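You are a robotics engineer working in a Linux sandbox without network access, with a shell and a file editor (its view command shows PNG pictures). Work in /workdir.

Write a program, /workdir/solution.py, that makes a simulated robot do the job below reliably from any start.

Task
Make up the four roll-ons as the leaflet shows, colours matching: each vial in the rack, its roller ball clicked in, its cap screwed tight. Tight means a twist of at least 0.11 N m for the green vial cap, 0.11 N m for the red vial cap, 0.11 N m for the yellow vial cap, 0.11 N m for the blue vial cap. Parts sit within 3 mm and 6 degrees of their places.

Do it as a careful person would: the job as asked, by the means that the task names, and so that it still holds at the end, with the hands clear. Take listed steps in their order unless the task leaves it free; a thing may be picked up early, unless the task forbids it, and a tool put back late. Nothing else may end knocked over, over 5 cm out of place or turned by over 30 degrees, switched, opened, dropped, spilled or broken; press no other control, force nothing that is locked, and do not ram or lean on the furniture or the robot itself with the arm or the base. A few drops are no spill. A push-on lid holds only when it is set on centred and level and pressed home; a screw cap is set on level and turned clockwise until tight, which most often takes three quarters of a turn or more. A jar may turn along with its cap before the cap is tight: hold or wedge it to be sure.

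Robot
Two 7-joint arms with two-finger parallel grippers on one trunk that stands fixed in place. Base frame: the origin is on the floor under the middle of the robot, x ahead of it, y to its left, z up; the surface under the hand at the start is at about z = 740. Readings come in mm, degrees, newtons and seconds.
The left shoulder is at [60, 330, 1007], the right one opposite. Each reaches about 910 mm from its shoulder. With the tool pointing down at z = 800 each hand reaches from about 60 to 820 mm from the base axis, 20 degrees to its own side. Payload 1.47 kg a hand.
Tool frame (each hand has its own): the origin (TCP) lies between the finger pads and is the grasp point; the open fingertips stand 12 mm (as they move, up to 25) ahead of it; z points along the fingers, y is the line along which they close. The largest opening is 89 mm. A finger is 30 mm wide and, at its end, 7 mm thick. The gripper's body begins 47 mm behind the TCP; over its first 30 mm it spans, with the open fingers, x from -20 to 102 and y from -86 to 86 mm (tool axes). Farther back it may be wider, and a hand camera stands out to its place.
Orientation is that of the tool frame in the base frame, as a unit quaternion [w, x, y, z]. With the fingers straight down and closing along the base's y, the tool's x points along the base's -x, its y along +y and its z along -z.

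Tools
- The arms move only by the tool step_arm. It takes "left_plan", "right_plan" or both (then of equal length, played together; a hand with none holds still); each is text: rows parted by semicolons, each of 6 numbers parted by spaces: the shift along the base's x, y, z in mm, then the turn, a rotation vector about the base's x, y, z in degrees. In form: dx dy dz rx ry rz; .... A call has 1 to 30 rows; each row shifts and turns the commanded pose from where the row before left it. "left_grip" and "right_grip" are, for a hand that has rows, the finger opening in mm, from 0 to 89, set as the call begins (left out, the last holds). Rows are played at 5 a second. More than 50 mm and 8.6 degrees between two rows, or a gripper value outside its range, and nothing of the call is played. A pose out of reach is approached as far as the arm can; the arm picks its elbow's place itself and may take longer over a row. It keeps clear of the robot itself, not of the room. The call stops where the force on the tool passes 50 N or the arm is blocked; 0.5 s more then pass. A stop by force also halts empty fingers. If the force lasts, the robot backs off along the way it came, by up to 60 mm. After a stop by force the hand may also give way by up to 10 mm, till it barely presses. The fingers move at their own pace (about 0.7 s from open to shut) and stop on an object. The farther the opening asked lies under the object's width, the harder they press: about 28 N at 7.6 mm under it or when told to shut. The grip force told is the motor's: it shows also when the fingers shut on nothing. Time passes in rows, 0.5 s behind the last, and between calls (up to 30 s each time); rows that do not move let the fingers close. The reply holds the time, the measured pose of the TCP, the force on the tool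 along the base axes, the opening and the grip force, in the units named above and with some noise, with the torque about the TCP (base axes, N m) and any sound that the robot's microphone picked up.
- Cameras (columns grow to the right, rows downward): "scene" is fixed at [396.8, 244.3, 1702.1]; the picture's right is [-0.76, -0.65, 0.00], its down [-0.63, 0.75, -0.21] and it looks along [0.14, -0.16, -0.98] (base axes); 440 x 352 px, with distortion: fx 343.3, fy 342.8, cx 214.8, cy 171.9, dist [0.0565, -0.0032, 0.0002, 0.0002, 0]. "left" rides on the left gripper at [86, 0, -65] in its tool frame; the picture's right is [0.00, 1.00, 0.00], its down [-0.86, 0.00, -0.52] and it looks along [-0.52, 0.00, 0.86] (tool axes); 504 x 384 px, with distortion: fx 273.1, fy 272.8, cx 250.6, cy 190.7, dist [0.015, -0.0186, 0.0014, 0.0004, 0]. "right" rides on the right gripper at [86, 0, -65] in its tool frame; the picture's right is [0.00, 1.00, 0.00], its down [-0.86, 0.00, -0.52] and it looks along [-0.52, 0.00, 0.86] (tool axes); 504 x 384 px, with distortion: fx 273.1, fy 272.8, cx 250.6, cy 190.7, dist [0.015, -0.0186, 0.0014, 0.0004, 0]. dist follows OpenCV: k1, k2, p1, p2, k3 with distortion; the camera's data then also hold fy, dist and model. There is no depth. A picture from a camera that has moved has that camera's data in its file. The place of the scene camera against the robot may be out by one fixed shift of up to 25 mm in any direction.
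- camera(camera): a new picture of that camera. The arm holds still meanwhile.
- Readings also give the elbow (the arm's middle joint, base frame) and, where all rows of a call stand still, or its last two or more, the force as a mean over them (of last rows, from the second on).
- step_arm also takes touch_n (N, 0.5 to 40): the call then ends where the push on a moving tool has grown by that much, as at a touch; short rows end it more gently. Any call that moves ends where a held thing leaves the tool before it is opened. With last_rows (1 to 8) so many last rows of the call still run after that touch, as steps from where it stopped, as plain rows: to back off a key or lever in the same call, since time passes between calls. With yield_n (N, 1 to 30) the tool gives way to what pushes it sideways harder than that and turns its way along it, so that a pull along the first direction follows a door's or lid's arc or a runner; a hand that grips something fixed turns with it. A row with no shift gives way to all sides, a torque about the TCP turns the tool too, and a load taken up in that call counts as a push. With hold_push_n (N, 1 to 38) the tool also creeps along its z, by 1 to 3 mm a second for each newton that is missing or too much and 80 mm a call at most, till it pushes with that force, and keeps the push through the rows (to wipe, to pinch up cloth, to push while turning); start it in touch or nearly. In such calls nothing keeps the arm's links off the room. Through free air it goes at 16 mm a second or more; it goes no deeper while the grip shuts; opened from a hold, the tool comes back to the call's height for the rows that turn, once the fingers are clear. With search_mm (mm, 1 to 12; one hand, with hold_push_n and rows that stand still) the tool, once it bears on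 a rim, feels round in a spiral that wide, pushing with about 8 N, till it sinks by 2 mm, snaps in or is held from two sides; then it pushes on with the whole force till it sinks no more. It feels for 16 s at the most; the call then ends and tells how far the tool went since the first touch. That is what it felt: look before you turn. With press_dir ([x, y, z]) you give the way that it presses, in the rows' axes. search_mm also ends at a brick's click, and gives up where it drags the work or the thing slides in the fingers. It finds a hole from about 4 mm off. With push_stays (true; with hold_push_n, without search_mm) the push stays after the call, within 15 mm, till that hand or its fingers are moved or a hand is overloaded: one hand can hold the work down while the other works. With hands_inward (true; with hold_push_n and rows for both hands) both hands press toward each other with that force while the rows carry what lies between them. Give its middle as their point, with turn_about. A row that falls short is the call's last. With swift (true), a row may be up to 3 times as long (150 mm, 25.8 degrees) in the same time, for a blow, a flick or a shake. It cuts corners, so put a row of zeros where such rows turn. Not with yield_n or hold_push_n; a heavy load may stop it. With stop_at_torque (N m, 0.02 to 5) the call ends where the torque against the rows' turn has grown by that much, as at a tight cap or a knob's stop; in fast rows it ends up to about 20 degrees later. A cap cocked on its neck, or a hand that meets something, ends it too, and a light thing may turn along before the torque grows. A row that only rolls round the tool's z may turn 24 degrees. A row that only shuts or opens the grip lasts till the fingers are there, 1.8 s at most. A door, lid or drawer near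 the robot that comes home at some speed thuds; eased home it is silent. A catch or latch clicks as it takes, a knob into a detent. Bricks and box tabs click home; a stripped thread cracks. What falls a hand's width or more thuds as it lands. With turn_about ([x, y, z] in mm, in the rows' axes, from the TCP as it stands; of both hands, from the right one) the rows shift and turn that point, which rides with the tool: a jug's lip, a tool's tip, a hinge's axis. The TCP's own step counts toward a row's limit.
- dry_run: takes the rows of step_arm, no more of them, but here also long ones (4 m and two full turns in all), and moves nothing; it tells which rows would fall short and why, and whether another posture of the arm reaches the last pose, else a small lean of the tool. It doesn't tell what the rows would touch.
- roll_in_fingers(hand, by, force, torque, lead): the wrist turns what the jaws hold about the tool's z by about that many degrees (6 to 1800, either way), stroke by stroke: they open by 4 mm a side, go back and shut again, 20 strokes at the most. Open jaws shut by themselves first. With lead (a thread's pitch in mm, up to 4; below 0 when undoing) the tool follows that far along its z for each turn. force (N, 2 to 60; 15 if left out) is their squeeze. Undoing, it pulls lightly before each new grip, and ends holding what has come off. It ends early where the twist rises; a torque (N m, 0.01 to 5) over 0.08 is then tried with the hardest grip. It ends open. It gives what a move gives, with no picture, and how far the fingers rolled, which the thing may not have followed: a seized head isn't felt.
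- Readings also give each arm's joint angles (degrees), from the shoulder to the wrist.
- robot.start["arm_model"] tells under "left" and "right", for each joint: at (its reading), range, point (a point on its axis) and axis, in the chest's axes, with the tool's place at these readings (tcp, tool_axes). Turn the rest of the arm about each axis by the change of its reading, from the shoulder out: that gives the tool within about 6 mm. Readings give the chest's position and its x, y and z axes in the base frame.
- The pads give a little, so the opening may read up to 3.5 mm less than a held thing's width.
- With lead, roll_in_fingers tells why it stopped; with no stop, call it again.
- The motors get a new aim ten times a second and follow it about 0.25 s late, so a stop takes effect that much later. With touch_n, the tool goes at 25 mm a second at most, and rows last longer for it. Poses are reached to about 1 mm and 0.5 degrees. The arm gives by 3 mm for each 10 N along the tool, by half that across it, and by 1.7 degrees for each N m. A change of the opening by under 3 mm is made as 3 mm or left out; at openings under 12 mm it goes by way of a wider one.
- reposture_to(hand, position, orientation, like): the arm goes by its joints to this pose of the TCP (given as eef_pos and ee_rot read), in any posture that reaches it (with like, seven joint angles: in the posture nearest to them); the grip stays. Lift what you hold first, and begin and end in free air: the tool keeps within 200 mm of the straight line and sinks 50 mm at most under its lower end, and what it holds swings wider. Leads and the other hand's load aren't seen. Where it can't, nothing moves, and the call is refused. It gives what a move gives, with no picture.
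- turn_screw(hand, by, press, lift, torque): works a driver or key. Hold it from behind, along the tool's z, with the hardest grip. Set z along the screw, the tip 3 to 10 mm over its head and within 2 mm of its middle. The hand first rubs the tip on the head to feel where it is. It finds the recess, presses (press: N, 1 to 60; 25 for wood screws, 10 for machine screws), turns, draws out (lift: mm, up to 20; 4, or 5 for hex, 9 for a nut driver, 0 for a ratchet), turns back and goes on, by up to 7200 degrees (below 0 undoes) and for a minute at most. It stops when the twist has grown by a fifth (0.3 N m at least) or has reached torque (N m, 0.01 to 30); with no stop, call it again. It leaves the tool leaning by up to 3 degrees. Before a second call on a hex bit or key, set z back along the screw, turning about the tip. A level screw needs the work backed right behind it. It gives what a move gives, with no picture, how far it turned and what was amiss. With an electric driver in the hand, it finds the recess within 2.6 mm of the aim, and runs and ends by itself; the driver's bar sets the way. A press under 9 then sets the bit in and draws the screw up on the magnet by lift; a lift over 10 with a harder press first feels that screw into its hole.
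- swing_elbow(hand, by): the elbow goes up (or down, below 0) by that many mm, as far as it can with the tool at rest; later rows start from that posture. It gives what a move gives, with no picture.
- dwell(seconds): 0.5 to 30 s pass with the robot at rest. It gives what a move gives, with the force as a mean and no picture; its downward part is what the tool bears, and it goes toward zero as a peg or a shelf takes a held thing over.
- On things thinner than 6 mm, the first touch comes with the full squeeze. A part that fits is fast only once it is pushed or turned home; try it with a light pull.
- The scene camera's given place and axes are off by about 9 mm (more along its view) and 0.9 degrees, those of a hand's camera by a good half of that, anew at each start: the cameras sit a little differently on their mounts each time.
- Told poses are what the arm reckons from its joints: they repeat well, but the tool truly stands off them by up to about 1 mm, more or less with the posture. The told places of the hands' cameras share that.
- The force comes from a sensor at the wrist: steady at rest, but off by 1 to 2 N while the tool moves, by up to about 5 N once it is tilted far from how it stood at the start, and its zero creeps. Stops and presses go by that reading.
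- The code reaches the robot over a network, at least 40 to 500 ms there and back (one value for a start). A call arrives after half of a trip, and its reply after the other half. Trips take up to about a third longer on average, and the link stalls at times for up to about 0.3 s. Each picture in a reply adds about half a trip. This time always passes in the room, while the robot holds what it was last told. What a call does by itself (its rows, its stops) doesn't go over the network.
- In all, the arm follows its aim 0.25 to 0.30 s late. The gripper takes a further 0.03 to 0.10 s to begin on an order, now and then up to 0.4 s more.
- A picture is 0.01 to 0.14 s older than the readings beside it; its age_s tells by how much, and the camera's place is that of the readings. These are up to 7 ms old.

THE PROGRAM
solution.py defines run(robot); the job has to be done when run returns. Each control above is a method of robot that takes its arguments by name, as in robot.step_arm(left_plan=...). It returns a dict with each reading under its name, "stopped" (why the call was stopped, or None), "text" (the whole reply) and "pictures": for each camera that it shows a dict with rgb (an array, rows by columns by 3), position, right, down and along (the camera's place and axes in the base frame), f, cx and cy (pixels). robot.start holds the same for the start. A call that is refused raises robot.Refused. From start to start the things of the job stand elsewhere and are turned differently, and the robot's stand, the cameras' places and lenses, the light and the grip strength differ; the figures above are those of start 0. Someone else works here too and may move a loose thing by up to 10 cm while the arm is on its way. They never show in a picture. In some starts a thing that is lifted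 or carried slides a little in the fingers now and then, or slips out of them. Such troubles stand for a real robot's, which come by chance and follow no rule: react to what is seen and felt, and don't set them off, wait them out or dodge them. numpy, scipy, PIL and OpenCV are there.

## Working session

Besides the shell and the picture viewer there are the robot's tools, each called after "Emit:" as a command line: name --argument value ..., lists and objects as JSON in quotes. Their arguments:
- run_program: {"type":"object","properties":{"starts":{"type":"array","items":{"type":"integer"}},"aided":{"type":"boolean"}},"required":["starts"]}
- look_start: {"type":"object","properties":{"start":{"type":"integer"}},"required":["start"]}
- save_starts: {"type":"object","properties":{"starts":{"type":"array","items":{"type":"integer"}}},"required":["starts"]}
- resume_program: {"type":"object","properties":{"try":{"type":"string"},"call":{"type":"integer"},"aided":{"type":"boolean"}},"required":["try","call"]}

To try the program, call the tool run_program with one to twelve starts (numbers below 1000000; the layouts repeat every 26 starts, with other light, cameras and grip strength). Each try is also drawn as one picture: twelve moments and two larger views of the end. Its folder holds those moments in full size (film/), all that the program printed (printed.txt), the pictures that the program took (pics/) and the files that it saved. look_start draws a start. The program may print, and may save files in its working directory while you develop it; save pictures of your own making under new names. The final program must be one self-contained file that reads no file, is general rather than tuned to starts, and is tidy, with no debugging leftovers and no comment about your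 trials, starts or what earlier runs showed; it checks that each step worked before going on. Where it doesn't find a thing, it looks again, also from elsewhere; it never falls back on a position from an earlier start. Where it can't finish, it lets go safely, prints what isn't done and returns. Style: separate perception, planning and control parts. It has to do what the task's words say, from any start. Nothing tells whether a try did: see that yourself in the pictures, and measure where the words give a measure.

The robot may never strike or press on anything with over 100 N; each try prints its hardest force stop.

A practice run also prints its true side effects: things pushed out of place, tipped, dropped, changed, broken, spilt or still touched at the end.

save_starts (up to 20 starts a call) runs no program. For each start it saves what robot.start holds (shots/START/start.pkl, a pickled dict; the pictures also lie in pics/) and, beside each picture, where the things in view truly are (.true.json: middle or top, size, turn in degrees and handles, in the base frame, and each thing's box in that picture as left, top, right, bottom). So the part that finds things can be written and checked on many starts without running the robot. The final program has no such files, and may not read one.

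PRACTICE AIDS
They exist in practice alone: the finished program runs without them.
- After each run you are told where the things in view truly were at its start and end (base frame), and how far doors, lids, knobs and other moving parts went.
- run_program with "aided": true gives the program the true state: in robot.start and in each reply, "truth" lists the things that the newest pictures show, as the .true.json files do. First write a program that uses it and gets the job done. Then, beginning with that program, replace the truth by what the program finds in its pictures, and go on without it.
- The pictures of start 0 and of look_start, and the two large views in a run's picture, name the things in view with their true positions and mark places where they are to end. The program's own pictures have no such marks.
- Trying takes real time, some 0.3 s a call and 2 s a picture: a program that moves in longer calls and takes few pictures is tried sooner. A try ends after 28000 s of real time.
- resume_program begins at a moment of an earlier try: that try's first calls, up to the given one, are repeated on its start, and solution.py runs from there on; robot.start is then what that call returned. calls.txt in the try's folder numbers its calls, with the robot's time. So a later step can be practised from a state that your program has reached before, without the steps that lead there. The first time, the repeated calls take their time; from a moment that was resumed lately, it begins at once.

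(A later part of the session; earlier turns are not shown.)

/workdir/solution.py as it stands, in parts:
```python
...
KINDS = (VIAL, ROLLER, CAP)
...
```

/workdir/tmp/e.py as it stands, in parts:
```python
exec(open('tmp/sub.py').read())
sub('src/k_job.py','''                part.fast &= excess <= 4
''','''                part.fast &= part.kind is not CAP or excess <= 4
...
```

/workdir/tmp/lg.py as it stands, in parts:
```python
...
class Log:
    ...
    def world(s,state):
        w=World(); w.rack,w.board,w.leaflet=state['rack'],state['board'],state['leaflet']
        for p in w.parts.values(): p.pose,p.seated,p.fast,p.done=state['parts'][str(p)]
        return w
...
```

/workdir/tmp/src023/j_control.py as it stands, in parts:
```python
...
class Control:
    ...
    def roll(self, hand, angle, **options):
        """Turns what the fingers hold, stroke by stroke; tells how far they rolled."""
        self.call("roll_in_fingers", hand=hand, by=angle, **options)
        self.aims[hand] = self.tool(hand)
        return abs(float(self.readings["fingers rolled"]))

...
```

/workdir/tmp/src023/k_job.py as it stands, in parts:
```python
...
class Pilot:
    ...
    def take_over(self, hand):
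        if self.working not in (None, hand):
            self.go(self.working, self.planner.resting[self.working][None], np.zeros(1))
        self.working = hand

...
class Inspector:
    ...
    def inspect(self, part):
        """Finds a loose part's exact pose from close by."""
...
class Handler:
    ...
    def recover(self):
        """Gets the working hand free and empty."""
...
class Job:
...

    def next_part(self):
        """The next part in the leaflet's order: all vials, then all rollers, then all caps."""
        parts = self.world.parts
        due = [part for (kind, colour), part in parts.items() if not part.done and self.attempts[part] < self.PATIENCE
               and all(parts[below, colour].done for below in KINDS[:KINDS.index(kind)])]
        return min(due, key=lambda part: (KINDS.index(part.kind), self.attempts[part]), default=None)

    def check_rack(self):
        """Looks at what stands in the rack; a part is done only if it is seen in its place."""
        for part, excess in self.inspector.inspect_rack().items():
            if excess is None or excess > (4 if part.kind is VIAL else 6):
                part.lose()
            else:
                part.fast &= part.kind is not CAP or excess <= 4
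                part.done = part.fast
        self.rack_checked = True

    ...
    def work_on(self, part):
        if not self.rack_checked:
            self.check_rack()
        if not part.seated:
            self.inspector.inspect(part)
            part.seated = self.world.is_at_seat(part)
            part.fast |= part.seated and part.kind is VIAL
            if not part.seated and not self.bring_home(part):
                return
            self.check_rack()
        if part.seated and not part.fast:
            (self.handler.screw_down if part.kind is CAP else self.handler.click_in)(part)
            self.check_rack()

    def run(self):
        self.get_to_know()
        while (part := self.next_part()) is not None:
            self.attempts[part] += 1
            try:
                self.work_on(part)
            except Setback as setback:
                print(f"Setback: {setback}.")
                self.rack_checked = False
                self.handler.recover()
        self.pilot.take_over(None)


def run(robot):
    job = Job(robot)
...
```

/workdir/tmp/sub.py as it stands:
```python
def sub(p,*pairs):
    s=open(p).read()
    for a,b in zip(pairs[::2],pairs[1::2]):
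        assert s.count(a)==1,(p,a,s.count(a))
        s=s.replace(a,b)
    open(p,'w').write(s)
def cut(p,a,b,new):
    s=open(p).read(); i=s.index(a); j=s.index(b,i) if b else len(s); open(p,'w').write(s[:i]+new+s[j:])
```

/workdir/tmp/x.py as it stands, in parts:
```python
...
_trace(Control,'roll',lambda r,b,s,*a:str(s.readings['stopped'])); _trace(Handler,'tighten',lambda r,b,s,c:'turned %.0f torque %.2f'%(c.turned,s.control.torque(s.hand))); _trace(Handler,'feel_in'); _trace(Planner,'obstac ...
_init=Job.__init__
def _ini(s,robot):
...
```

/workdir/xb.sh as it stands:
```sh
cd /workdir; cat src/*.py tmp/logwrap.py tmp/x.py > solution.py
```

```bash
cd /workdir && python3 - <<'E'
exec(open('tmp/sub.py').read())
cut('src/k_job.py','    def next_part(self):','    def check_rack(self):','''    def is_due(self, part):
        return not part.done and all(self.world.parts[below, part.colour].done
                                     for below in KINDS[:KINDS.index(part.kind)])

    def next_part(self):
        """The next part in the leaflet's order: all vials, then all rollers, then all caps."""
        due = [part for part, attempts in self.attempts.items() if attempts < self.PATIENCE and self.is_due(part)]
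        return min(due, key=lambda part: (KINDS.index(part.kind), self.attempts[part]), default=None)

''')
sub('src/k_job.py','''            self.check_rack()
        if not part.seated:
            self.inspector.inspect(part)''','''            self.check_rack()
        if not self.is_due(part):
            return
        if not part.seated:
            self.inspector.inspect(part)''')
cut('src/k_job.py','        self.pilot.take_over(None)\n\n\ndef run',None,'''
    def leave(self):
        """Lays down whatever is still held, parks the working hand and reports."""
        self.handler.recover()
        with contextlib.suppress(Setback):
            self.pilot.take_over(None)
        left = [str(part) for part in self.world.parts.values() if not part.done]
        print(f"Not done: {', '.join(left)}." if left else "All four roll-ons are made up.")


def run(robot):
    job = Job(robot)
    try:
        job.run()
    except Exception as error:      # whatever the cause, the hands are to end empty and clear
        print(f"Stopped: {error}.")
    job.leave()
''')
sub('src/j_control.py','self.readings["fingers rolled"]','self.readings.get("fingers rolled", 0)')
sub('tmp/x.py','''_init=Job.__init__''','''_jr=Job.run
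def _jrun(s):
    try: _jr(s)
    except Setback: raise
    except Exception: traceback.print_exc(file=__import__('sys').stdout); raise
Job.run=_jrun
_init=Job.__init__''')
E
sh xb.sh && python3 -m py_compile solution.py && tail -45 src/k_job.py; df -h /workdir | tail -1; du -sh runs
```

```text
        return part.seated

    def work_on(self, part):
        if not self.rack_checked:
            self.check_rack()
        if not self.is_due(part):
            return
        if not part.seated:
            self.inspector.inspect(part)
            part.seated = self.world.is_at_seat(part)
            part.fast |= part.seated and part.kind is VIAL
            if not part.seated and not self.bring_home(part):
                return
            self.check_rack()
        if part.seated and not part.fast:
            (self.handler.screw_down if part.kind is CAP else self.handler.click_in)(part)
            self.check_rack()

    def run(self):
        self.get_to_know()
        while (part := self.next_part()) is not None:
            self.attempts[part] += 1
            try:
                self.work_on(part)
            except Setback as setback:
                print(f"Setback: {setback}.")
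                self.rack_checked = False
                self.handler.recover()

    def leave(self):
        """Lays down whatever is still held, parks the working hand and reports."""
        self.handler.recover()
        with contextlib.suppress(Setback):
            self.pilot.take_over(None)
        left = [str(part) for part in self.world.parts.values() if not part.done]
        print(f"Not done: {', '.join(left)}." if left else "All four roll-ons are made up.")


def run(robot):
    job = Job(robot)
    try:
        job.run()
    except Exception as error:      # whatever the cause, the hands are to end empty and clear
        print(f"Stopped: {error}.")
    job.leave()
/dev/vda        252G  8.5G   73G  11% /
6.4G	runs
```

Emit:
run_program --starts '[64,65,66,67,68,69,70,71,72,73,74,75]' --aided true

```text
start 64: the program ran to its end; ended at 1233 s after 621 calls; force stops 0; side effects: none; picture: runs/024_start64/film.png
truly, at the start (base frame, mm): vial rack middle [525.0, 81.0, 765.0], turned -65.0 degrees; rosemary oil vial middle [590.0, 221.0, 784.0], turned -81.0 degrees; hibiscus oil vial middle [495.0, 248.0, 784.0], turned 76.0 degrees; argan oil vial middle [559.0, 291.0, 784.0], turned -68.0 degrees; mint oil vial middle [632.0, 258.0, 784.0], turned -140.0 degrees; green roller ball middle [644.0, -52.0, 755.0], turned 135.0 degrees; green vial cap middle [615.0, -155.0, 760.0], turned -101.0 degrees; red roller ball middle [667.0, 53.0, 755.0], turned -144.0 degrees; red vial cap middle [527.0, -187.0, 760.0], turned 79.0 degrees; yellow roller ball middle [625.0, -98.0, 755.0], turned 75.0 degrees; yellow vial cap middle [503.0, -98.0, 760.0], turned 152.0 degrees; blue roller ball middle [713.0, 173.0, 755.0],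 turned 177.0 degrees; blue vial cap middle [628.0, -264.0, 752.0], turned -116.0 degrees; roll-on kit board middle [616.0, 52.0, 749.0], turned -88.0 degrees
truly, at the end (base frame, mm): vial rack middle [525.0, 81.0, 765.0], turned -65.0 degrees; rosemary oil vial middle [503.0, 153.0, 796.0], turned -67.0 degrees; hibiscus oil vial middle [524.0, 108.0, 796.0], turned 113.0 degrees; argan oil vial middle [545.0, 63.0, 796.0], turned 22.0 degrees; mint oil vial middle [566.0, 17.0, 796.0], turned -158.0 degrees; green vial cap middle [503.0, 153.0, 836.0], turned 15.0 degrees; red vial cap middle [524.0, 108.0, 836.0], turned 4.0 degrees; yellow vial cap middle [545.0, 63.0, 836.0], turned 24.0 degrees; blue vial cap middle [566.0, 17.0, 836.0], turned 56.0 degrees
REFUSED reposture_to it found no way there; nothing moved|Setback: the fingers missed the red roller ball.|All four roll-ons are made up.|real 1372 s, of it in calls 1266

start 65: the program ran to its end; ended at 1156 s after 641 calls; force stops 0; side effects: none; picture: runs/024_start65/film.png
truly, at the start (base frame, mm): vial rack middle [543.0, -162.0, 764.0], turned 21.0 degrees; rosemary oil vial middle [740.0, 148.0, 784.0], turned -14.0 degrees; hibiscus oil vial middle [554.0, 66.0, 784.0], turned -39.0 degrees; argan oil vial middle [538.0, 170.0, 784.0], turned 176.0 degrees; mint oil vial middle [705.0, 61.0, 784.0], turned 44.0 degrees; green roller ball middle [642.0, 66.0, 755.0], turned -104.0 degrees; green vial cap middle [736.0, -289.0, 760.0], turned 38.0 degrees; red roller ball middle [644.0, -277.0, 755.0], turned 177.0 degrees; red vial cap middle [565.0, -335.0, 765.0], turned -91.0 degrees; yellow roller ball middle [728.0, -10.0, 755.0], turned -107.0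 degrees; yellow vial cap middle [557.0, -45.0, 760.0], turned 42.0 degrees; blue roller ball middle [678.0, -14.0, 755.0], turned -110.0 degrees; blue vial cap middle [711.0, -365.0, 760.0], turned 134.0 degrees
truly, at the end (base frame, mm): vial rack middle [542.0, -162.0, 764.0], turned 21.0 degrees; rosemary oil vial middle [468.0, -180.0, 794.0], turned -71.0 degrees; hibiscus oil vial middle [515.0, -162.0, 794.0], turned -161.0 degrees; argan oil vial middle [562.0, -144.0, 795.0], turned 109.0 degrees; mint oil vial middle [608.0, -126.0, 796.0], turned 109.0 degrees; green vial cap middle [468.0, -180.0, 834.0], turned -38.0 degrees; red vial cap middle [514.0, -162.0, 834.0], turned -162.0 degrees; yellow roller ball middle [561.0, -144.0, 835.0], turned 85.0 degrees; yellow vial cap middle [561.0, -144.0, 835.0], turned -39.0 degrees; blue roller ball middle [608.0, -126.0, 836.0], turned 145.0 degrees; blue vial cap middle [607.0, -126.0, 836.0], turned -50.0 degrees
REFUSED reposture_to it found no way there; nothing moved|REFUSED reposture_to it found no way there; nothing moved|REFUSED reposture_to it found no way there; nothing moved|REFUSED reposture_to it found no way there; nothing moved|REFUSED reposture_to it found no way there; nothing moved|REFUSED reposture_to it found no way there; nothing moved|All four roll-ons are made up.|real 1335 s, of it in calls 1228

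start 66: the program ran to its end; ended at 1409 s after 685 calls; force stops 0; side effects: none; picture: runs/024_start66/film.png
truly, at the start (base frame, mm): vial rack middle [479.0, 105.0, 763.0], turned -84.0 degrees; rosemary oil vial middle [798.0, 215.0, 752.0], turned -173.0 degrees; hibiscus oil vial middle [568.0, 130.0, 784.0], turned -102.0 degrees; argan oil vial middle [568.0, 200.0, 784.0], turned -70.0 degrees; mint oil vial middle [654.0, -65.0, 784.0], turned -66.0 degrees; green roller ball middle [649.0, -190.0, 755.0], turned -141.0 degrees; green vial cap middle [687.0, 83.0, 760.0], turned 158.0 degrees; red roller ball middle [729.0, 133.0, 755.0], turned -90.0 degrees; red vial cap middle [526.0, -265.0, 760.0], turned 121.0 degrees; yellow roller ball middle [668.0, -229.0, 755.0], turned -148.0 degrees; yellow vial cap middle [503.0, -166.0, 760.0], turned -177.0 degrees; blue roller ball middle [605.0, 49.0, 755.0], turned -141.0 degrees; blue vial cap middle [688.0, -286.0, 760.0], turned 157.0 degrees; roll-on kit board middle [618.0, -40.0, 749.0], turned -90.0 degrees
truly, at the end (base frame, mm): vial rack middle [479.0, 107.0, 762.0], turned -86.0 degrees; rosemary oil vial middle [479.0, 183.0, 794.0], turned 3.0 degrees; hibiscus oil vial middle [483.0, 133.0, 794.0], turned -88.0 degrees; argan oil vial middle [486.0, 83.0, 795.0], turned 92.0 degrees; mint oil vial middle [490.0, 33.0, 795.0], turned 92.0 degrees; green vial cap middle [473.0, 182.0, 834.0], turned -65.0 degrees; red vial cap middle [477.0, 132.0, 834.0], turned -9.0 degrees; yellow vial cap middle [481.0, 83.0, 834.0], turned 19.0 degrees; blue vial cap middle [484.0, 33.0, 834.0], turned 111.0 degrees
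REFUSED reposture_to it found no way there; nothing moved|REFUSED reposture_to it found no way there; nothing moved|REFUSED reposture_to it found no way there; nothing moved|REFUSED reposture_to it found no way there; nothing moved|All four roll-ons are made up.|real 1646 s, of it in calls 1523

start 67: the program ran to its end; ended at 1211 s after 657 calls; force stops 0; side effects: none; picture: runs/024_start67/film.png
truly, at the start (base frame, mm): vial rack middle [534.0, -74.0, 765.0], turned 114.0 degrees; rosemary oil vial middle [601.0, 156.0, 784.0], turned -151.0 degrees; hibiscus oil vial middle [452.0, 101.0, 776.0], turned -137.0 degrees; argan oil vial middle [505.0, 149.0, 784.0], turned 17.0 degrees; mint oil vial middle [649.0, -129.0, 784.0], turned 95.0 degrees; green roller ball middle [680.0, 95.0, 755.0], turned 163.0 degrees; green vial cap middle [763.0, -298.0, 752.0], turned 1.0 degrees; red roller ball middle [721.0, 68.0, 755.0], turned -129.0 degrees; red vial cap middle [518.0, -349.0, 760.0], turned 77.0 degrees; yellow roller ball middle [609.0, 101.0, 755.0], turned -77.0 degrees; yellow vial cap middle [481.0, -221.0, 757.0], turned 144.0 degrees; blue roller ball middle [760.0, 80.0, 747.0], turned -96.0 degrees; blue vial cap middle [641.0, -406.0, 752.0], turned -27.0 degrees; roll-on kit board middle [618.0, -90.0, 749.0], turned -90.0 degrees
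truly, at the end (base frame, mm): vial rack middle [537.0, -81.0, 765.0], turned 114.0 degrees; rosemary oil vial middle [558.0, -154.0, 796.0], turned 112.0 degrees; hibiscus oil vial middle [538.0, -108.0, 796.0], turned 112.0 degrees; argan oil vial middle [517.0, -63.0, 796.0], turned -158.0 degrees; mint oil vial middle [497.0, -17.0, 796.0], turned -158.0 degrees; green vial cap middle [558.0, -154.0, 836.0], turned -122.0 degrees; red vial cap middle [538.0, -108.0, 836.0], turned 56.0 degrees; yellow vial cap middle [517.0, -63.0, 836.0], turned 29.0 degrees; blue vial cap middle [497.0, -17.0, 836.0], turned -41.0 degrees
REFUSED reposture_to it found no way there; nothing moved|REFUSED reposture_to it found no way there; nothing moved|REFUSED reposture_to it found no way there; nothing moved|REFUSED reposture_to it found no way there; nothing moved|REFUSED reposture_to it found no way there; nothing moved|REFUSED reposture_to it found no way there; nothing moved|All four roll-ons are made up.|real 1461 s, of it in calls 1312

start 68: the program ran to its end; ended at 1091 s after 575 calls; force stops 0; side effects: none; picture: runs/024_start68/film.png
truly, at the start (base frame, mm): vial rack middle [520.0, -38.0, 764.0], turned 172.0 degrees; rosemary oil vial middle [650.0, 179.0, 784.0], turned 104.0 degrees; hibiscus oil vial middle [487.0, 83.0, 784.0], turned 31.0 degrees; argan oil vial middle [506.0, 164.0, 784.0], turned 108.0 degrees; mint oil vial middle [655.0, -90.0, 784.0], turned 0.0 degrees; green roller ball middle [679.0, 25.0, 755.0], turned -75.0 degrees; green vial cap middle [722.0, -271.0, 759.0], turned 112.0 degrees; red roller ball middle [650.0, -252.0, 755.0], turned -53.0 degrees; red vial cap middle [494.0, -292.0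, 760.0], turned -160.0 degrees; yellow roller ball middle [684.0, -225.0, 755.0], turned -69.0 degrees; yellow vial cap middle [443.0, -228.0, 752.0], turned 122.0 degrees; blue roller ball middle [637.0, -155.0, 755.0], turned 66.0 degrees; blue vial cap middle [692.0, -343.0, 760.0], turned 133.0 degrees; roll-on kit board middle [607.0, -93.0, 749.0], turned -91.0 degrees
truly, at the end (base frame, mm): vial rack middle [521.0, -38.0, 764.0], turned 172.0 degrees; rosemary oil vial middle [593.0, -59.0, 796.0], turned 169.0 degrees; hibiscus oil vial middle [543.0, -51.0, 795.0], turned -101.0 degrees; argan oil vial middle [494.0, -44.0, 794.0], turned 169.0 degrees; mint oil vial middle [444.0, -37.0, 793.0], turned -101.0 degrees; green vial cap middle [592.0, -59.0, 836.0], turned 87.0 degrees; red vial cap middle [543.0, -51.0, 835.0], turned 69.0 degrees; yellow vial cap middle [493.0, -44.0, 834.0], turned 78.0 degrees; blue vial cap middle [444.0, -37.0, 833.0], turned -56.0 degrees
All four roll-ons are made up.|real 1265 s, of it in calls 1138

start 69: the program ran to its end; ended at 1385 s after 647 calls; force stops 0; side effects: none; picture: runs/024_start69/film.png
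truly, at the start (base frame, mm): vial rack middle [538.0, 75.0, 765.0], turned -103.0 degrees; rosemary oil vial middle [599.0, 393.0, 752.0], turned 84.0 degrees; hibiscus oil vial middle [502.0, 269.0, 784.0], turned -120.0 degrees; argan oil vial middle [548.0, 286.0, 784.0], turned -126.0 degrees; mint oil vial middle [679.0, 206.0, 784.0], turned 12.0 degrees; green roller ball middle [724.0, 222.0, 755.0], turned -77.0 degrees; green vial cap middle [725.0, -89.0, 760.0], turned 104.0 degrees; red roller ball middle [737.0, 116.0, 755.0], turned -171.0 degrees; red vial cap middle [561.0, -157.0, 760.0], turned -166.0 degrees; yellow roller ball middle [643.0, 48.0, 755.0], turned 160.0 degrees; yellow vial cap middle [588.0, -107.0, 760.0], turned 98.0 degrees; blue roller ball middle [732.0, 160.0, 755.0], turned 178.0 degrees; blue vial cap middle [728.0, -170.0, 760.0], turned -139.0 degrees; roll-on kit board middle [618.0, 60.0, 749.0], turned -90.0 degrees; teal t-shirt middle [759.0, -488.0, 775.0], its own corners (two of the hem, then the upper outer ends) [[700.0, -513.0, 741.0], [750.0, -466.0, 741.0], [865.0, -499.0, 741.0], [784.0, -528.0, 741.0]], the middle of its top edge [775.0, -510.0, 817.0], 17% lying open
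truly, at the end (base frame, mm): vial rack middle [535.0, 75.0, 765.0], turned -103.0 degrees; rosemary oil vial middle [562.0, 146.0, 796.0], turned -105.0 degrees; hibiscus oil vial middle [551.0, 97.0, 796.0], turned 75.0 degrees; argan oil vial middle [540.0, 49.0, 796.0], turned 165.0 degrees; mint oil vial middle [529.0, 0.0, 796.0], turned -105.0 degrees; green vial cap middle [562.0, 146.0, 836.0], turned 18.0 degrees; red vial cap middle [551.0, 97.0, 836.0], turned -15.0 degrees; yellow vial cap middle [540.0, 49.0, 836.0], turned 20.0 degrees; blue vial cap middle [529.0, 0.0, 836.0], turned 15.0 degrees
REFUSED reposture_to it found no way there; nothing moved|Setback: the robot refuses the ways that were planned.|REFUSED reposture_to it found no way there; nothing moved|REFUSED reposture_to it found no way there; nothing moved|REFUSED reposture_to it found no way there; nothing moved|REFUSED reposture_to it found no way there; nothing moved|All four roll-ons are made up.|real 1574 s, of it in calls 1432

start 70: the program ran to its end; ended at 1173 s after 629 calls; force stops 0; side effects: none; picture: runs/024_start70/film.png
truly, at the start (base frame, mm): vial rack middle [622.0, 18.0, 765.0], turned -89.0 degrees; rosemary oil vial middle [637.0, 180.0, 784.0], turned -33.0 degrees; hibiscus oil vial middle [530.0, 224.0, 784.0], turned -131.0 degrees; argan oil vial middle [606.0, 258.0, 784.0], turned -69.0 degrees; mint oil vial middle [778.0, 157.0, 784.0], turned -113.0 degrees; green roller ball middle [774.0, -99.0, 755.0], turned 88.0 degrees; green vial cap middle [708.0, -24.0, 760.0], turned 93.0 degrees; red roller ball middle [747.0, -195.0, 755.0], turned 171.0 degrees; red vial cap middle [555.0, -188.0, 760.0], turned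 46.0 degrees; yellow roller ball middle [664.0, -151.0, 755.0], turned -117.0 degrees; yellow vial cap middle [508.0, -153.0, 752.0], turned 50.0 degrees; blue roller ball middle [765.0, -39.0, 755.0], turned -152.0 degrees; blue vial cap middle [636.0, -249.0, 760.0], turned 105.0 degrees; roll-on kit board middle [662.0, 20.0, 749.0], turned -89.0 degrees
truly, at the end (base frame, mm): vial rack middle [614.0, 19.0, 765.0], turned -88.0 degrees; rosemary oil vial middle [621.0, 94.0, 796.0], turned 0.0 degrees; hibiscus oil vial middle [623.0, 44.0, 796.0], turned 180.0 degrees; argan oil vial middle [625.0, -6.0, 796.0], turned 0.0 degrees; mint oil vial middle [627.0, -56.0, 796.0], turned 180.0 degrees; green vial cap middle [621.0, 94.0, 836.0], turned -10.0 degrees; red vial cap middle [623.0, 44.0, 836.0], turned 16.0 degrees; yellow vial cap middle [625.0, -6.0, 836.0], turned 145.0 degrees; blue roller ball middle [627.0, -56.0, 836.0], turned -140.0 degrees; blue vial cap middle [627.0, -56.0, 836.0], turned 106.0 degrees
REFUSED reposture_to it found no way there; nothing moved|All four roll-ons are made up.|real 1403 s, of it in calls 1272

start 71: the program ran to its end; ended at 1320 s after 678 calls; force stops 0; side effects: none; picture: runs/024_start71/film.png
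truly, at the start (base frame, mm): vial rack middle [616.0, -22.0, 765.0], turned -91.0 degrees; rosemary oil vial middle [771.0, 197.0, 784.0], turned -2.0 degrees; hibiscus oil vial middle [543.0, 156.0, 784.0], turned 10.0 degrees; argan oil vial middle [543.0, 216.0, 784.0], turned 153.0 degrees; mint oil vial middle [776.0, 140.0, 784.0], turned -53.0 degrees; green roller ball middle [721.0, 167.0, 755.0], turned 150.0 degrees; green vial cap middle [691.0, 19.0, 760.0], turned 160.0 degrees; red roller ball middle [675.0, -230.0, 755.0], turned -116.0 degrees; red vial cap middle [567.0, -230.0, 760.0], turned 116.0 degrees; yellow roller ball middle [676.0, -163.0, 755.0], turned 91.0 degrees; yellow vial cap middle [554.0, -183.0, 760.0], turned 76.0 degrees; blue roller ball middle [781.0, -49.0, 755.0], turned -113.0 degrees; blue vial cap middle [705.0, -374.0, 752.0], turned 28.0 degrees
truly, at the end (base frame, mm): vial rack middle [617.0, -22.0, 765.0], turned -91.0 degrees; rosemary oil vial middle [628.0, 53.0, 796.0], turned 86.0 degrees; hibiscus oil vial middle [627.0, 3.0, 796.0], turned -4.0 degrees; argan oil vial middle [626.0, -47.0, 796.0], turned -94.0 degrees; mint oil vial middle [625.0, -97.0, 796.0], turned -93.0 degrees; green vial cap middle [628.0, 53.0, 836.0], turned 132.0 degrees; red vial cap middle [627.0, 3.0, 836.0], turned -25.0 degrees; yellow vial cap middle [626.0, -47.0, 836.0], turned -20.0 degrees; blue vial cap middle [625.0, -97.0, 836.0], turned 68.0 degrees
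Setback: the blue roller ball does not sit in the fingers as it should.|Setback: the fingers missed the red cap.|All four roll-ons are made up.|real 1551 s, of it in calls 1403

start 72: the program ran to its end; ended at 1351 s after 725 calls; force stops 0; side effects: none; picture: runs/024_start72/film.png
truly, at the start (base frame, mm): vial rack middle [578.0, 60.0, 765.0], turned -90.0 degrees; rosemary oil vial middle [796.0, 301.0, 752.0], turned 4.0 degrees; hibiscus oil vial middle [551.0, 240.0, 784.0], turned 1.0 degrees; argan oil vial middle [568.0, 300.0, 784.0], turned -70.0 degrees; mint oil vial middle [672.0, 275.0, 784.0], turned -59.0 degrees; green roller ball middle [626.0, 267.0, 755.0], turned 157.0 degrees; green vial cap middle [651.0, 28.0, 760.0], turned 163.0 degrees; red roller ball middle [732.0, 255.0, 755.0], turned 169.0 degrees; red vial cap middle [498.0, -201.0, 760.0], turned 19.0 degrees; yellow roller ball middle [683.0, -69.0, 755.0], turned 158.0 degrees; yellow vial cap middle [540.0, -113.0, 760.0], turned 116.0 degrees; blue roller ball middle [665.0, -37.0, 755.0], turned -117.0 degrees; blue vial cap middle [653.0, -260.0, 752.0], turned -41.0 degrees; roll-on kit board middle [618.0, 60.0, 749.0], turned -90.0 degrees
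truly, at the end (base frame, mm): vial rack middle [578.0, 60.0, 765.0], turned -90.0 degrees; rosemary oil vial middle [588.0, 135.0, 796.0], turned 88.0 degrees; hibiscus oil vial middle [588.0, 85.0, 796.0], turned 88.0 degrees; argan oil vial middle [588.0, 35.0, 796.0], turned -92.0 degrees; mint oil vial middle [588.0, -15.0, 796.0], turned -92.0 degrees; green vial cap middle [588.0, 135.0, 836.0], turned -11.0 degrees; red vial cap middle [588.0, 85.0, 836.0], turned -22.0 degrees; yellow vial cap middle [588.0, 35.0, 836.0], turned 21.0 degrees; blue vial cap middle [588.0, -15.0, 836.0], turned 71.0 degrees
Setback: the red vial does not sit in the fingers as it should.|Setback: the fingers missed the red roller ball.|Setback: the red roller ball is not where it was.|REFUSED reposture_to it found no way there; nothing moved|REFUSED reposture_to it found no way there; nothing moved|All four roll-ons are made up.|real 1566 s, of it in calls 1420

start 73: the program ran to its end; ended at 1290 s after 646 calls; force stops 0; side effects: none; picture: runs/024_start73/film.png
truly, at the start (base frame, mm): vial rack middle [539.0, -73.0, 763.0], turned -127.0 degrees; rosemary oil vial middle [635.0, 241.0, 784.0], turned 21.0 degrees; hibiscus oil vial middle [511.0, 210.0, 776.0], turned -106.0 degrees; argan oil vial middle [520.0, 264.0, 776.0], turned -45.0 degrees; mint oil vial middle [753.0, 147.0, 784.0], turned -86.0 degrees; green roller ball middle [672.0, 210.0, 755.0], turned 133.0 degrees; green vial cap middle [716.0, -105.0, 760.0], turned 47.0 degrees; red roller ball middle [661.0, -87.0, 755.0], turned 140.0 degrees; red vial cap middle [518.0, -234.0, 752.0], turned 94.0 degrees; yellow roller ball middle [757.0, 188.0, 755.0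], turned -102.0 degrees; yellow vial cap middle [542.0, 147.0, 759.0], turned 81.0 degrees; blue roller ball middle [685.0, 143.0, 755.0], turned -135.0 degrees; blue vial cap middle [638.0, -318.0, 752.0], turned -16.0 degrees; roll-on kit board middle [665.0, 16.0, 749.0], turned -90.0 degrees; folded yellow t-shirt middle [842.0, 798.0, 899.0], turned -89.0 degrees
truly, at the end (base frame, mm): vial rack middle [538.0, -73.0, 763.0], turned -128.0 degrees; rosemary oil vial middle [589.0, -20.0, 798.0], turned -40.0 degrees; hibiscus oil vial middle [559.0, -60.0, 796.0], turned -130.0 degrees; argan oil vial middle [528.0, -99.0, 794.0], turned -130.0 degrees; mint oil vial middle [498.0, -139.0, 791.0], turned -40.0 degrees; green vial cap middle [586.0, -20.0, 838.0], turned -55.0 degrees; red vial cap middle [556.0, -59.0, 836.0], turned -48.0 degrees; yellow vial cap middle [525.0, -99.0, 834.0], turned 161.0 degrees; blue vial cap middle [495.0, -139.0, 831.0], turned 123.0 degrees
REFUSED reposture_to it found no way there; nothing moved|Setback: the fingers missed the red cap.|Setback: the red cap is not where it was.|REFUSED reposture_to it found no way there; nothing moved|All four roll-ons are made up.|real 1441 s, of it in calls 1291

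start 74: the program ran to its end; ended at 2200 s after 1154 calls; force stops 0; side effects: none; picture: runs/024_start74/film.png
truly, at the start (base frame, mm): vial rack middle [543.0, -80.0, 764.0], turned 5.0 degrees; rosemary oil vial middle [727.0, 291.0, 776.0], turned 6.0 degrees; hibiscus oil vial middle [569.0, 123.0, 784.0], turned -102.0 degrees; argan oil vial middle [527.0, 185.0, 784.0], turned 100.0 degrees; mint oil vial middle [692.0, 105.0, 784.0], turned 31.0 degrees; green roller ball middle [745.0, -126.0, 755.0], turned -146.0 degrees; green vial cap middle [710.0, -238.0, 760.0], turned 65.0 degrees; red roller ball middle [743.0, 80.0, 755.0], turned -64.0 degrees; red vial cap middle [513.0, -257.0, 760.0], turned 11.0 degrees; yellow roller ball middle [767.0, 115.0, 747.0], turned 11.0 degrees; yellow vial cap middle [515.0, 80.0, 760.0], turned 9.0 degrees; blue roller ball middle [647.0, 161.0, 755.0], turned -119.0 degrees; blue vial cap middle [714.0, -367.0, 752.0], turned -139.0 degrees; roll-on kit board middle [620.0, -47.0, 749.0], turned -90.0 degrees
truly, at the end (base frame, mm): vial rack middle [534.0, -88.0, 764.0], turned 3.0 degrees; rosemary oil vial middle [458.0, -82.0, 793.0], turned -179.0 degrees; hibiscus oil vial middle [508.0, -79.0, 794.0], turned 1.0 degrees; argan oil vial middle [558.0, -76.0, 795.0], turned -88.0 degrees; mint oil vial middle [607.0, -73.0, 796.0], turned 3.0 degrees; green vial cap middle [457.0, -82.0, 833.0], turned -42.0 degrees; red vial cap middle [507.0, -79.0, 834.0], turned 101.0 degrees; yellow vial cap middle [557.0, -76.0, 835.0], turned 121.0 degrees; blue vial cap middle [606.0, -73.0, 840.0], turned -100.0 degrees
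REFUSED reposture_to it found no way there; nothing moved|Setback: the blue roller ball is not where it was.|Setback: the blue roller ball is nowhere to be seen.|Setback: the blue roller ball is nowhere to be seen.|Setback: the blue roller ball is nowhere to be seen.|Setback: the blue roller ball is nowhere to be seen.|Not done: blue roller ball, blue cap.|real 2180 s, of it in calls 1978

start 75: the program ran to its end; ended at 1220 s after 659 calls; force stops 0; side effects: none; picture: runs/024_start75/film.png
truly, at the start (base frame, mm): vial rack middle [526.0, 18.0, 764.0], turned -151.0 degrees; rosemary oil vial middle [712.0, 330.0, 784.0], turned -24.0 degrees; hibiscus oil vial middle [570.0, 260.0, 784.0], turned -106.0 degrees; argan oil vial middle [432.0, 317.0, 752.0], turned -84.0 degrees; mint oil vial middle [719.0, 234.0, 784.0], turned 117.0 degrees; green roller ball middle [729.0, 56.0, 755.0], turned 11.0 degrees; green vial cap middle [681.0, -31.0, 760.0], turned -27.0 degrees; red roller ball middle [713.0, 186.0, 755.0], turned -34.0 degrees; red vial cap middle [448.0, -151.0, 752.0], turned 4.0 degrees; yellow roller ball middle [741.0, -97.0, 755.0], turned -90.0 degrees; yellow vial cap middle [544.0, -112.0, 760.0], turned 28.0 degrees; blue roller ball middle [676.0, 178.0, 755.0], turned -61.0 degrees; blue vial cap middle [623.0, -195.0, 760.0], turned 57.0 degrees
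truly, at the end (base frame, mm): vial rack middle [526.0, 18.0, 764.0], turned -152.0 degrees; rosemary oil vial middle [596.0, 45.0, 796.0], turned -64.0 degrees; hibiscus oil vial middle [552.0, 21.0, 795.0], turned -154.0 degrees; argan oil vial middle [508.0, -2.0, 794.0], turned 26.0 degrees; mint oil vial middle [464.0, -26.0, 793.0], turned -154.0 degrees; green vial cap middle [595.0, 45.0, 836.0], turned 102.0 degrees; red vial cap middle [551.0, 21.0, 835.0], turned 151.0 degrees; yellow vial cap middle [507.0, -2.0, 834.0], turned -68.0 degrees; blue vial cap middle [463.0, -26.0, 833.0], turned 109.0 degrees
REFUSED reposture_to it found no way there; nothing moved|REFUSED reposture_to it found no way there; nothing moved|Setback: the fingers missed the yellow roller ball.|Setback: the yellow roller ball is not where it was.|REFUSED reposture_to it found no way there; nothing moved|All four roll-ons are made up.|real 1373 s, of it in calls 1232
```

```bash
cd /workdir; grep -v -E "track_roll_on|REFUSED" runs/024_start74/trace.txt | awk 'NR>1' | grep -n -i -E "blue|Setback" | cut -c1-170 | sed -n 1,120p
```

```text
38: 139  346s track_part(blue vial) -> 1.16 moved [ 3.8  0.6 -1. ] turned 2.2
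39: 139  346s transfer(blue vial) -> left tilt2 open40 cost0 
40: 143  353s glance_at(blue vial) -> (696.9 107.7 747.0|-0.02 -0.03 1.00) moved [-0.5  0.   0. ] turned 0.0
42: 150  363s slide_in_fingers(blue vial) -> -0.50 
43: 151  367s pick_up(blue vial) -> None gap 24.0
44: 152  368s slide_in_fingers(blue vial) -> 0.00 
45: 157  378s slide_in_fingers(blue vial) -> 0.00 
78: 266  595s track_part(blue roller ball) -> 0.72 moved [-0.4 -0.2 -0. ] turned 3.1
79: 266  596s transfer(blue roller ball) -> left tilt0 open31 cost0 
80: 270  600s glance_at(blue roller ball) -> (640.0 169.2 755.5|0.85 -0.52 0.00) moved [0.  0.1 0. ] turned 0.0
82: 277  608s slide_in_fingers(blue roller ball) -> -0.50 
83: 278  612s pick_up(blue roller ball) -> None gap 14.4
84: 279  612s slide_in_fingers(blue roller ball) -> -0.50 
85: 284  621s slide_in_fingers(blue roller ball) -> 0.00 
183: 603 1365s track_part(blue cap) -> 0.50 moved [ 0.2 -1.1  0. ] turned 4.2
184: 603 1367s transfer(blue cap) -> right tilt0 open40 cost14 
185: 607 1373s glance_at(blue cap) -> (701.5 -350.7 752.0|0.63 -0.77 0.00) moved [-1.2  2.8  0. ] turned 0.0
187: 614 1383s slide_in_fingers(blue cap) -> 1.50 
188: 615 1387s pick_up(blue cap) -> None gap 24.0
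189: 616 1388s slide_in_fingers(blue cap) -> 2.00 
190: 621 1401s slide_in_fingers(blue cap) -> 5.50 
193:Setback: the blue cap did not go into its place.
198:Setback: the blue roller ball is nowhere to be seen.
201: 727 1575s search(blue vial) -> None 
202: 733 1583s track_part(blue vial) -> 0.51 moved [ 1.5 -1.6  0.1] turned 7.2
203: 733 1588s transfer(blue vial) -> left tilt4 open40 cost0 STOPOVER 
204: 737 1595s glance_at(blue vial) -> (512.1 60.1 765.9|-0.98 0.02 -0.21) moved [-0.3  1.   0. ] turned 2.4
206: 742 1604s slide_in_fingers(blue vial) -> 3.50 
207: 743 1608s pick_up(blue vial) -> None gap 24.0
210: 760 1638s track_part(blue vial) -> 1.04 moved [-2.1  0.1  0. ] turned 1.8
211: 760 1640s transfer(blue vial) -> left tilt8 open40 cost0 
212: 766 1646s glance_at(blue vial) -> (385.2 179.9 752.0|-1.00 -0.01 0.00) moved [ 1.3 -0.4  0. ] turned 2.6
214: 772 1654s slide_in_fingers(blue vial) -> -0.50 
215: 773 1657s pick_up(blue vial) -> None gap 24.0
216: 774 1658s slide_in_fingers(blue vial) -> 0.50 
217: 783 1674s slide_in_fingers(blue vial) -> -0.50 
222: 802 1709s search(blue roller ball) -> None 
223: 806 1713s track_part(blue roller ball) -> None moved [0. 0. 0.] turned 0.0
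224:Setback: the blue roller ball is not where it was.
227:Setback: the blue roller ball is nowhere to be seen.
230:Setback: the blue roller ball is nowhere to be seen.
233:Setback: the blue roller ball is nowhere to be seen.
236:Setback: the blue roller ball is nowhere to be seen.
239:Not done: blue roller ball, blue cap.
```

View /workdir/runs/024_start74/film.png

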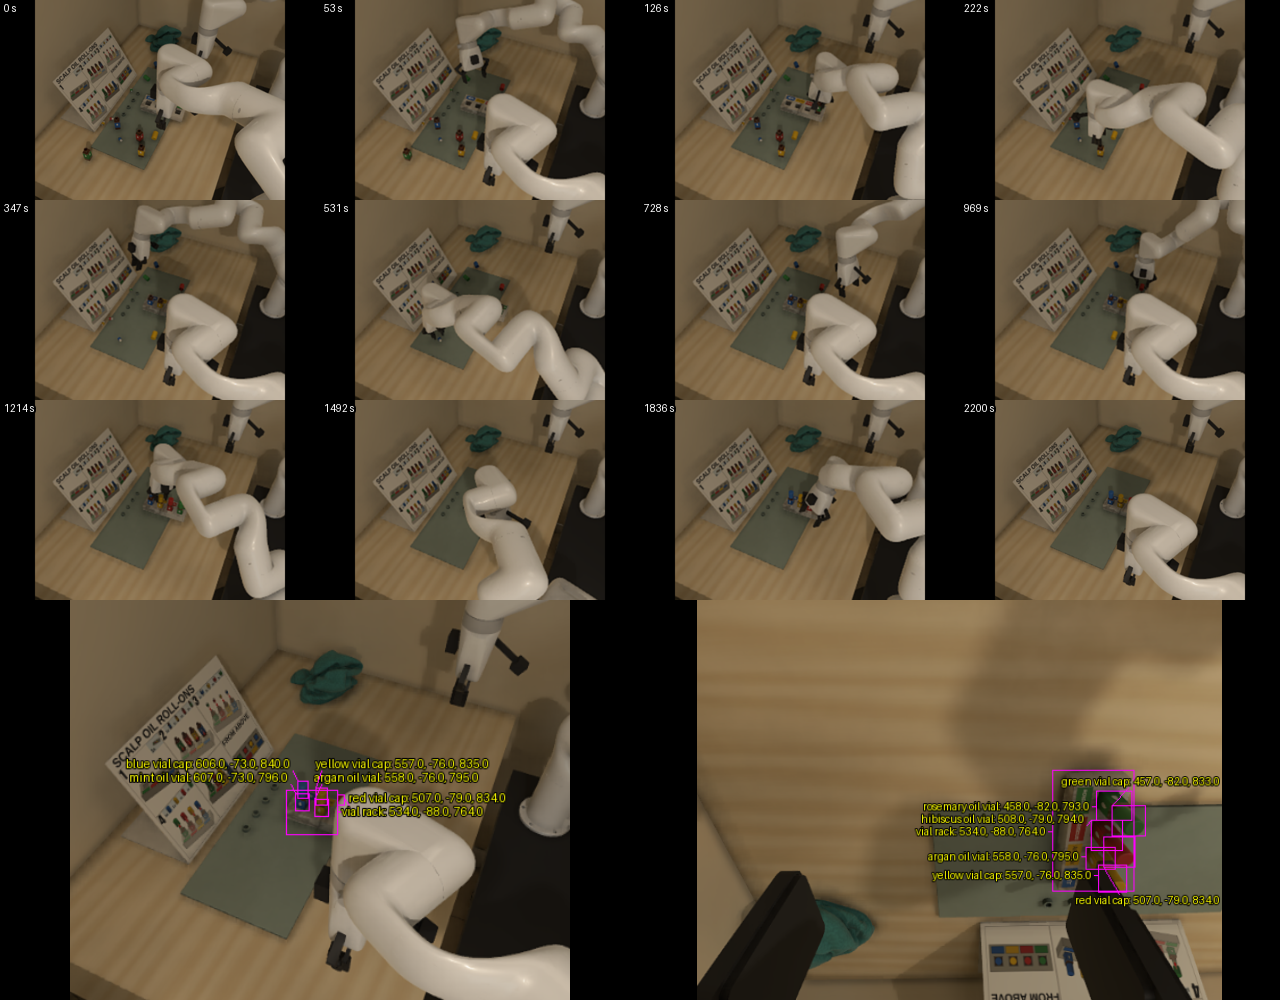

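```bash
cd /workdir && grep -v -E "REFUSED" runs/024_start74/trace.txt | awk '$1>=600 && $1<=810 || /Setback/' | cut -c1-190 | sed -n 1,70p; cat tmp/lg.py | head -60
```

```text
 603 1365s track_part(blue cap) -> 0.50 moved [ 0.2 -1.1  0. ] turned 4.2
 603 1367s transfer(blue cap) -> right tilt0 open40 cost14 
 607 1373s glance_at(blue cap) -> (701.5 -350.7 752.0|0.63 -0.77 0.00) moved [-1.2  2.8  0. ] turned 0.0
 612 1381s lower() -> False height 0.3 lateral 0.5 force [-0.1 -0.2 -0.1]
 614 1383s slide_in_fingers(blue cap) -> 1.50 
 615 1387s pick_up(blue cap) -> None gap 24.0
 616 1388s slide_in_fingers(blue cap) -> 2.00 
 621 1401s slide_in_fingers(blue cap) -> 5.50 
 624 1415s lower() -> False height -7.7 lateral 1.5 force [ 0.2 -0.3  2.1]
 624 1415s feel_in() -> -7.66 
Setback: the blue cap did not go into its place.
 632 1441s lower() -> True height 2.9 lateral 1.0 force [-0.3 -0.6  0.6]
 634 1444s put_down() -> None gap 33.6
 634 1444s recover() -> None gap 33.6
 640 1453s track_rack() -> True (533.6 -86.7 780.5|-0.01 -0.01 1.00) yaw 3.2
 640 1454s track_roll_on(green) -> 0.00 neck off [-0.3  1.4]
 640 1455s track_roll_on(red) -> -1.50 neck off [0.2 1.1]
 640 1456s track_roll_on(yellow) -> -3.00 neck off [0.2 0.5]
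 640 1456s track_roll_on(blue) -> None neck off [-0.3  0.6]
Setback: the blue roller ball is nowhere to be seen.
 717 1558s recover() -> None gap 88.8
 721 1563s track_rack() -> True (534.4 -86.7 781.0|-0.01 -0.00 1.00) yaw 3.1
 721 1563s track_roll_on(green) -> -3.00 neck off [-0.2  0.6]
 721 1564s track_roll_on(red) -> -3.00 neck off [-0.1  0.5]
 721 1564s track_roll_on(yellow) -> -3.00 neck off [0.2 0.8]
 721 1565s track_roll_on(blue) -> None neck off [-0.3  0.6]
 727 1575s search(blue vial) -> None 
 733 1583s track_part(blue vial) -> 0.51 moved [ 1.5 -1.6  0.1] turned 7.2
 733 1588s transfer(blue vial) -> left tilt4 open40 cost0 STOPOVER 
 737 1595s glance_at(blue vial) -> (512.1 60.1 765.9|-0.98 0.02 -0.21) moved [-0.3  1.   0. ] turned 2.4
 740 1601s lower() -> False height 0.4 lateral 0.5 force [0.2 0.2 0.1]
 742 1604s slide_in_fingers(blue vial) -> 3.50 
 743 1608s pick_up(blue vial) -> None gap 24.0
 752 1630s lower() -> False height 0.0 lateral 0.1 force [-0.3  0.7  1.9]
 754 1633s put_down() -> None gap 34.0
 760 1638s track_part(blue vial) -> 1.04 moved [-2.1  0.1  0. ] turned 1.8
 760 1640s transfer(blue vial) -> left tilt8 open40 cost0 
 766 1646s glance_at(blue vial) -> (385.2 179.9 752.0|-1.00 -0.01 0.00) moved [ 1.3 -0.4  0. ] turned 2.6
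 770 1652s lower() -> False height 0.1 lateral 0.5 force [-0.2  0.   0.1]
 772 1654s slide_in_fingers(blue vial) -> -0.50 
 773 1657s pick_up(blue vial) -> None gap 24.0
 774 1658s slide_in_fingers(blue vial) -> 0.50 
 783 1674s slide_in_fingers(blue vial) -> -0.50 
 788 1688s lower() -> True height 0.1 lateral 0.3 force [-0.4 -0.1  0.6]
 788 1688s feel_in() -> 0.06 
 790 1691s fit_in() -> None gap 34.0
 795 1696s track_rack() -> True (534.2 -86.7 781.0|-0.02 0.01 1.00) yaw 3.1
 795 1697s track_roll_on(green) -> 1.50 neck off [-0.3  0.1]
 795 1698s track_roll_on(red) -> 1.50 neck off [-0.1 -0.1]
 795 1698s track_roll_on(yellow) -> -3.00 neck off [-0.3 -1.4]
 795 1698s track_roll_on(blue) -> -0.90 neck off [0.6 0.1]
 802 1709s search(blue roller ball) -> None 
 806 1713s track_part(blue roller ball) -> None moved [0. 0. 0.] turned 0.0
Setback: the blue roller ball is not where it was.
 806 1713s recover() -> None gap 88.8
 810 1718s track_rack() -> True (534.0 -86.8 781.4|-0.01 -0.00 1.00) yaw 3.1
 810 1719s track_roll_on(green) -> -3.00 neck off [-0.4  0.6]
 810 1720s track_roll_on(red) -> -3.00 neck off [-0.7  0.5]
 810 1720s track_roll_on(yellow) -> -3.00 neck off [ 0.2 -0.7]
 810 1720s track_roll_on(blue) -> -0.07 neck off [1.2 1.1]
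Setback: the blue roller ball is nowhere to be seen.
Setback: the blue roller ball is nowhere to be seen.
Setback: the blue roller ball is nowhere to be seen.
Setback: the blue roller ball is nowhere to be seen.
exec(open('/workdir/tmp/dev.py').read())
class Log:
    """marks: (index, name, state); views with the call number"""
    def __init__(s,run):
        d=glob.glob(f'runs/{run}')[0]; s.st,s.log=pickle.load(open(d+'/log.pkl','rb'))
        s.gains=None; s.marks=[]; s.cams=[]; s.calls=[]; last=s.st; n=0
        for name,k,r in s.log:
            if name=='mark': s.marks.append((n,k['part'],k['state'])); continue
            n+=1; s.calls.append((n,name,k,r))
            if name=='camera': s.cams.append((n,k['camera'],r,last))
            elif 'refused' not in r: last=r
        ch=pose_of(np.array(s.st['chest axes']).T,s.st['chest position']); s.arms={h:Arm(s.st['arm_model'][h],ch) for h in HANDS}
    def world(s,state):
        w=World(); w.rack,w.board,w.leaflet=state['rack'],state['board'],state['leaflet']
        for p in w.parts.values(): p.pose,p.seated,p.fast,p.done=state['parts'][str(p)]
        return w
    def views(s,n,state,count=1):
        out=[]
        for m,h,r,last in [c for c in s.cams if c[0]<=n][-count:]:
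            v=mkview(r['pictures'][h],h,last,state['mounts'],(s.gains or state.get('gains') or {}).get(h,1.0)); v.truth={t['name']:t for t in r.get('truth',[])}; v.n=m; out.append(v)
        return out
    def each(s,prefix):
        for n,name,state in s.marks:
            if name.startswith(prefix):
                w=s.world(state); ps=[p for p in w.parts.values() if name.endswith(str(p))]
                yield n,name,state,w,(ps[0] if ps else None)
    def show(s,a,b):
        for n,name,k,r in s.calls[a-1:b]:
            if 'refused' in r: print(n,name,'REFUSED',r['refused'][:150]); continue
            if name=='camera': print(n,'camera',k['camera']); continue
            h=k.get('hand') or ('left' if 'left_plan' in k else 'right')
            plan=k.get(h+'_plan',''); rows=plan.split(';')
            print(n,name[:6],h[0],f"{len(rows)}x[{' '.join('%.1f'%float(x) for x in rows[0].split())}]" if plan else '',{a:b for a,b in k.items() if 'plan' not in a and a not in('hand','position','orientation','like')} or '',np.array(r[h+'_eef_pos']),'F',np.array(r[h+'_ft_force']),'M',np.array(r[h+'_moment']).round(2).tolist(),'gap',r[h+'_finger_gap'],r['stopped'] or '',r.get('heard') or '')
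```

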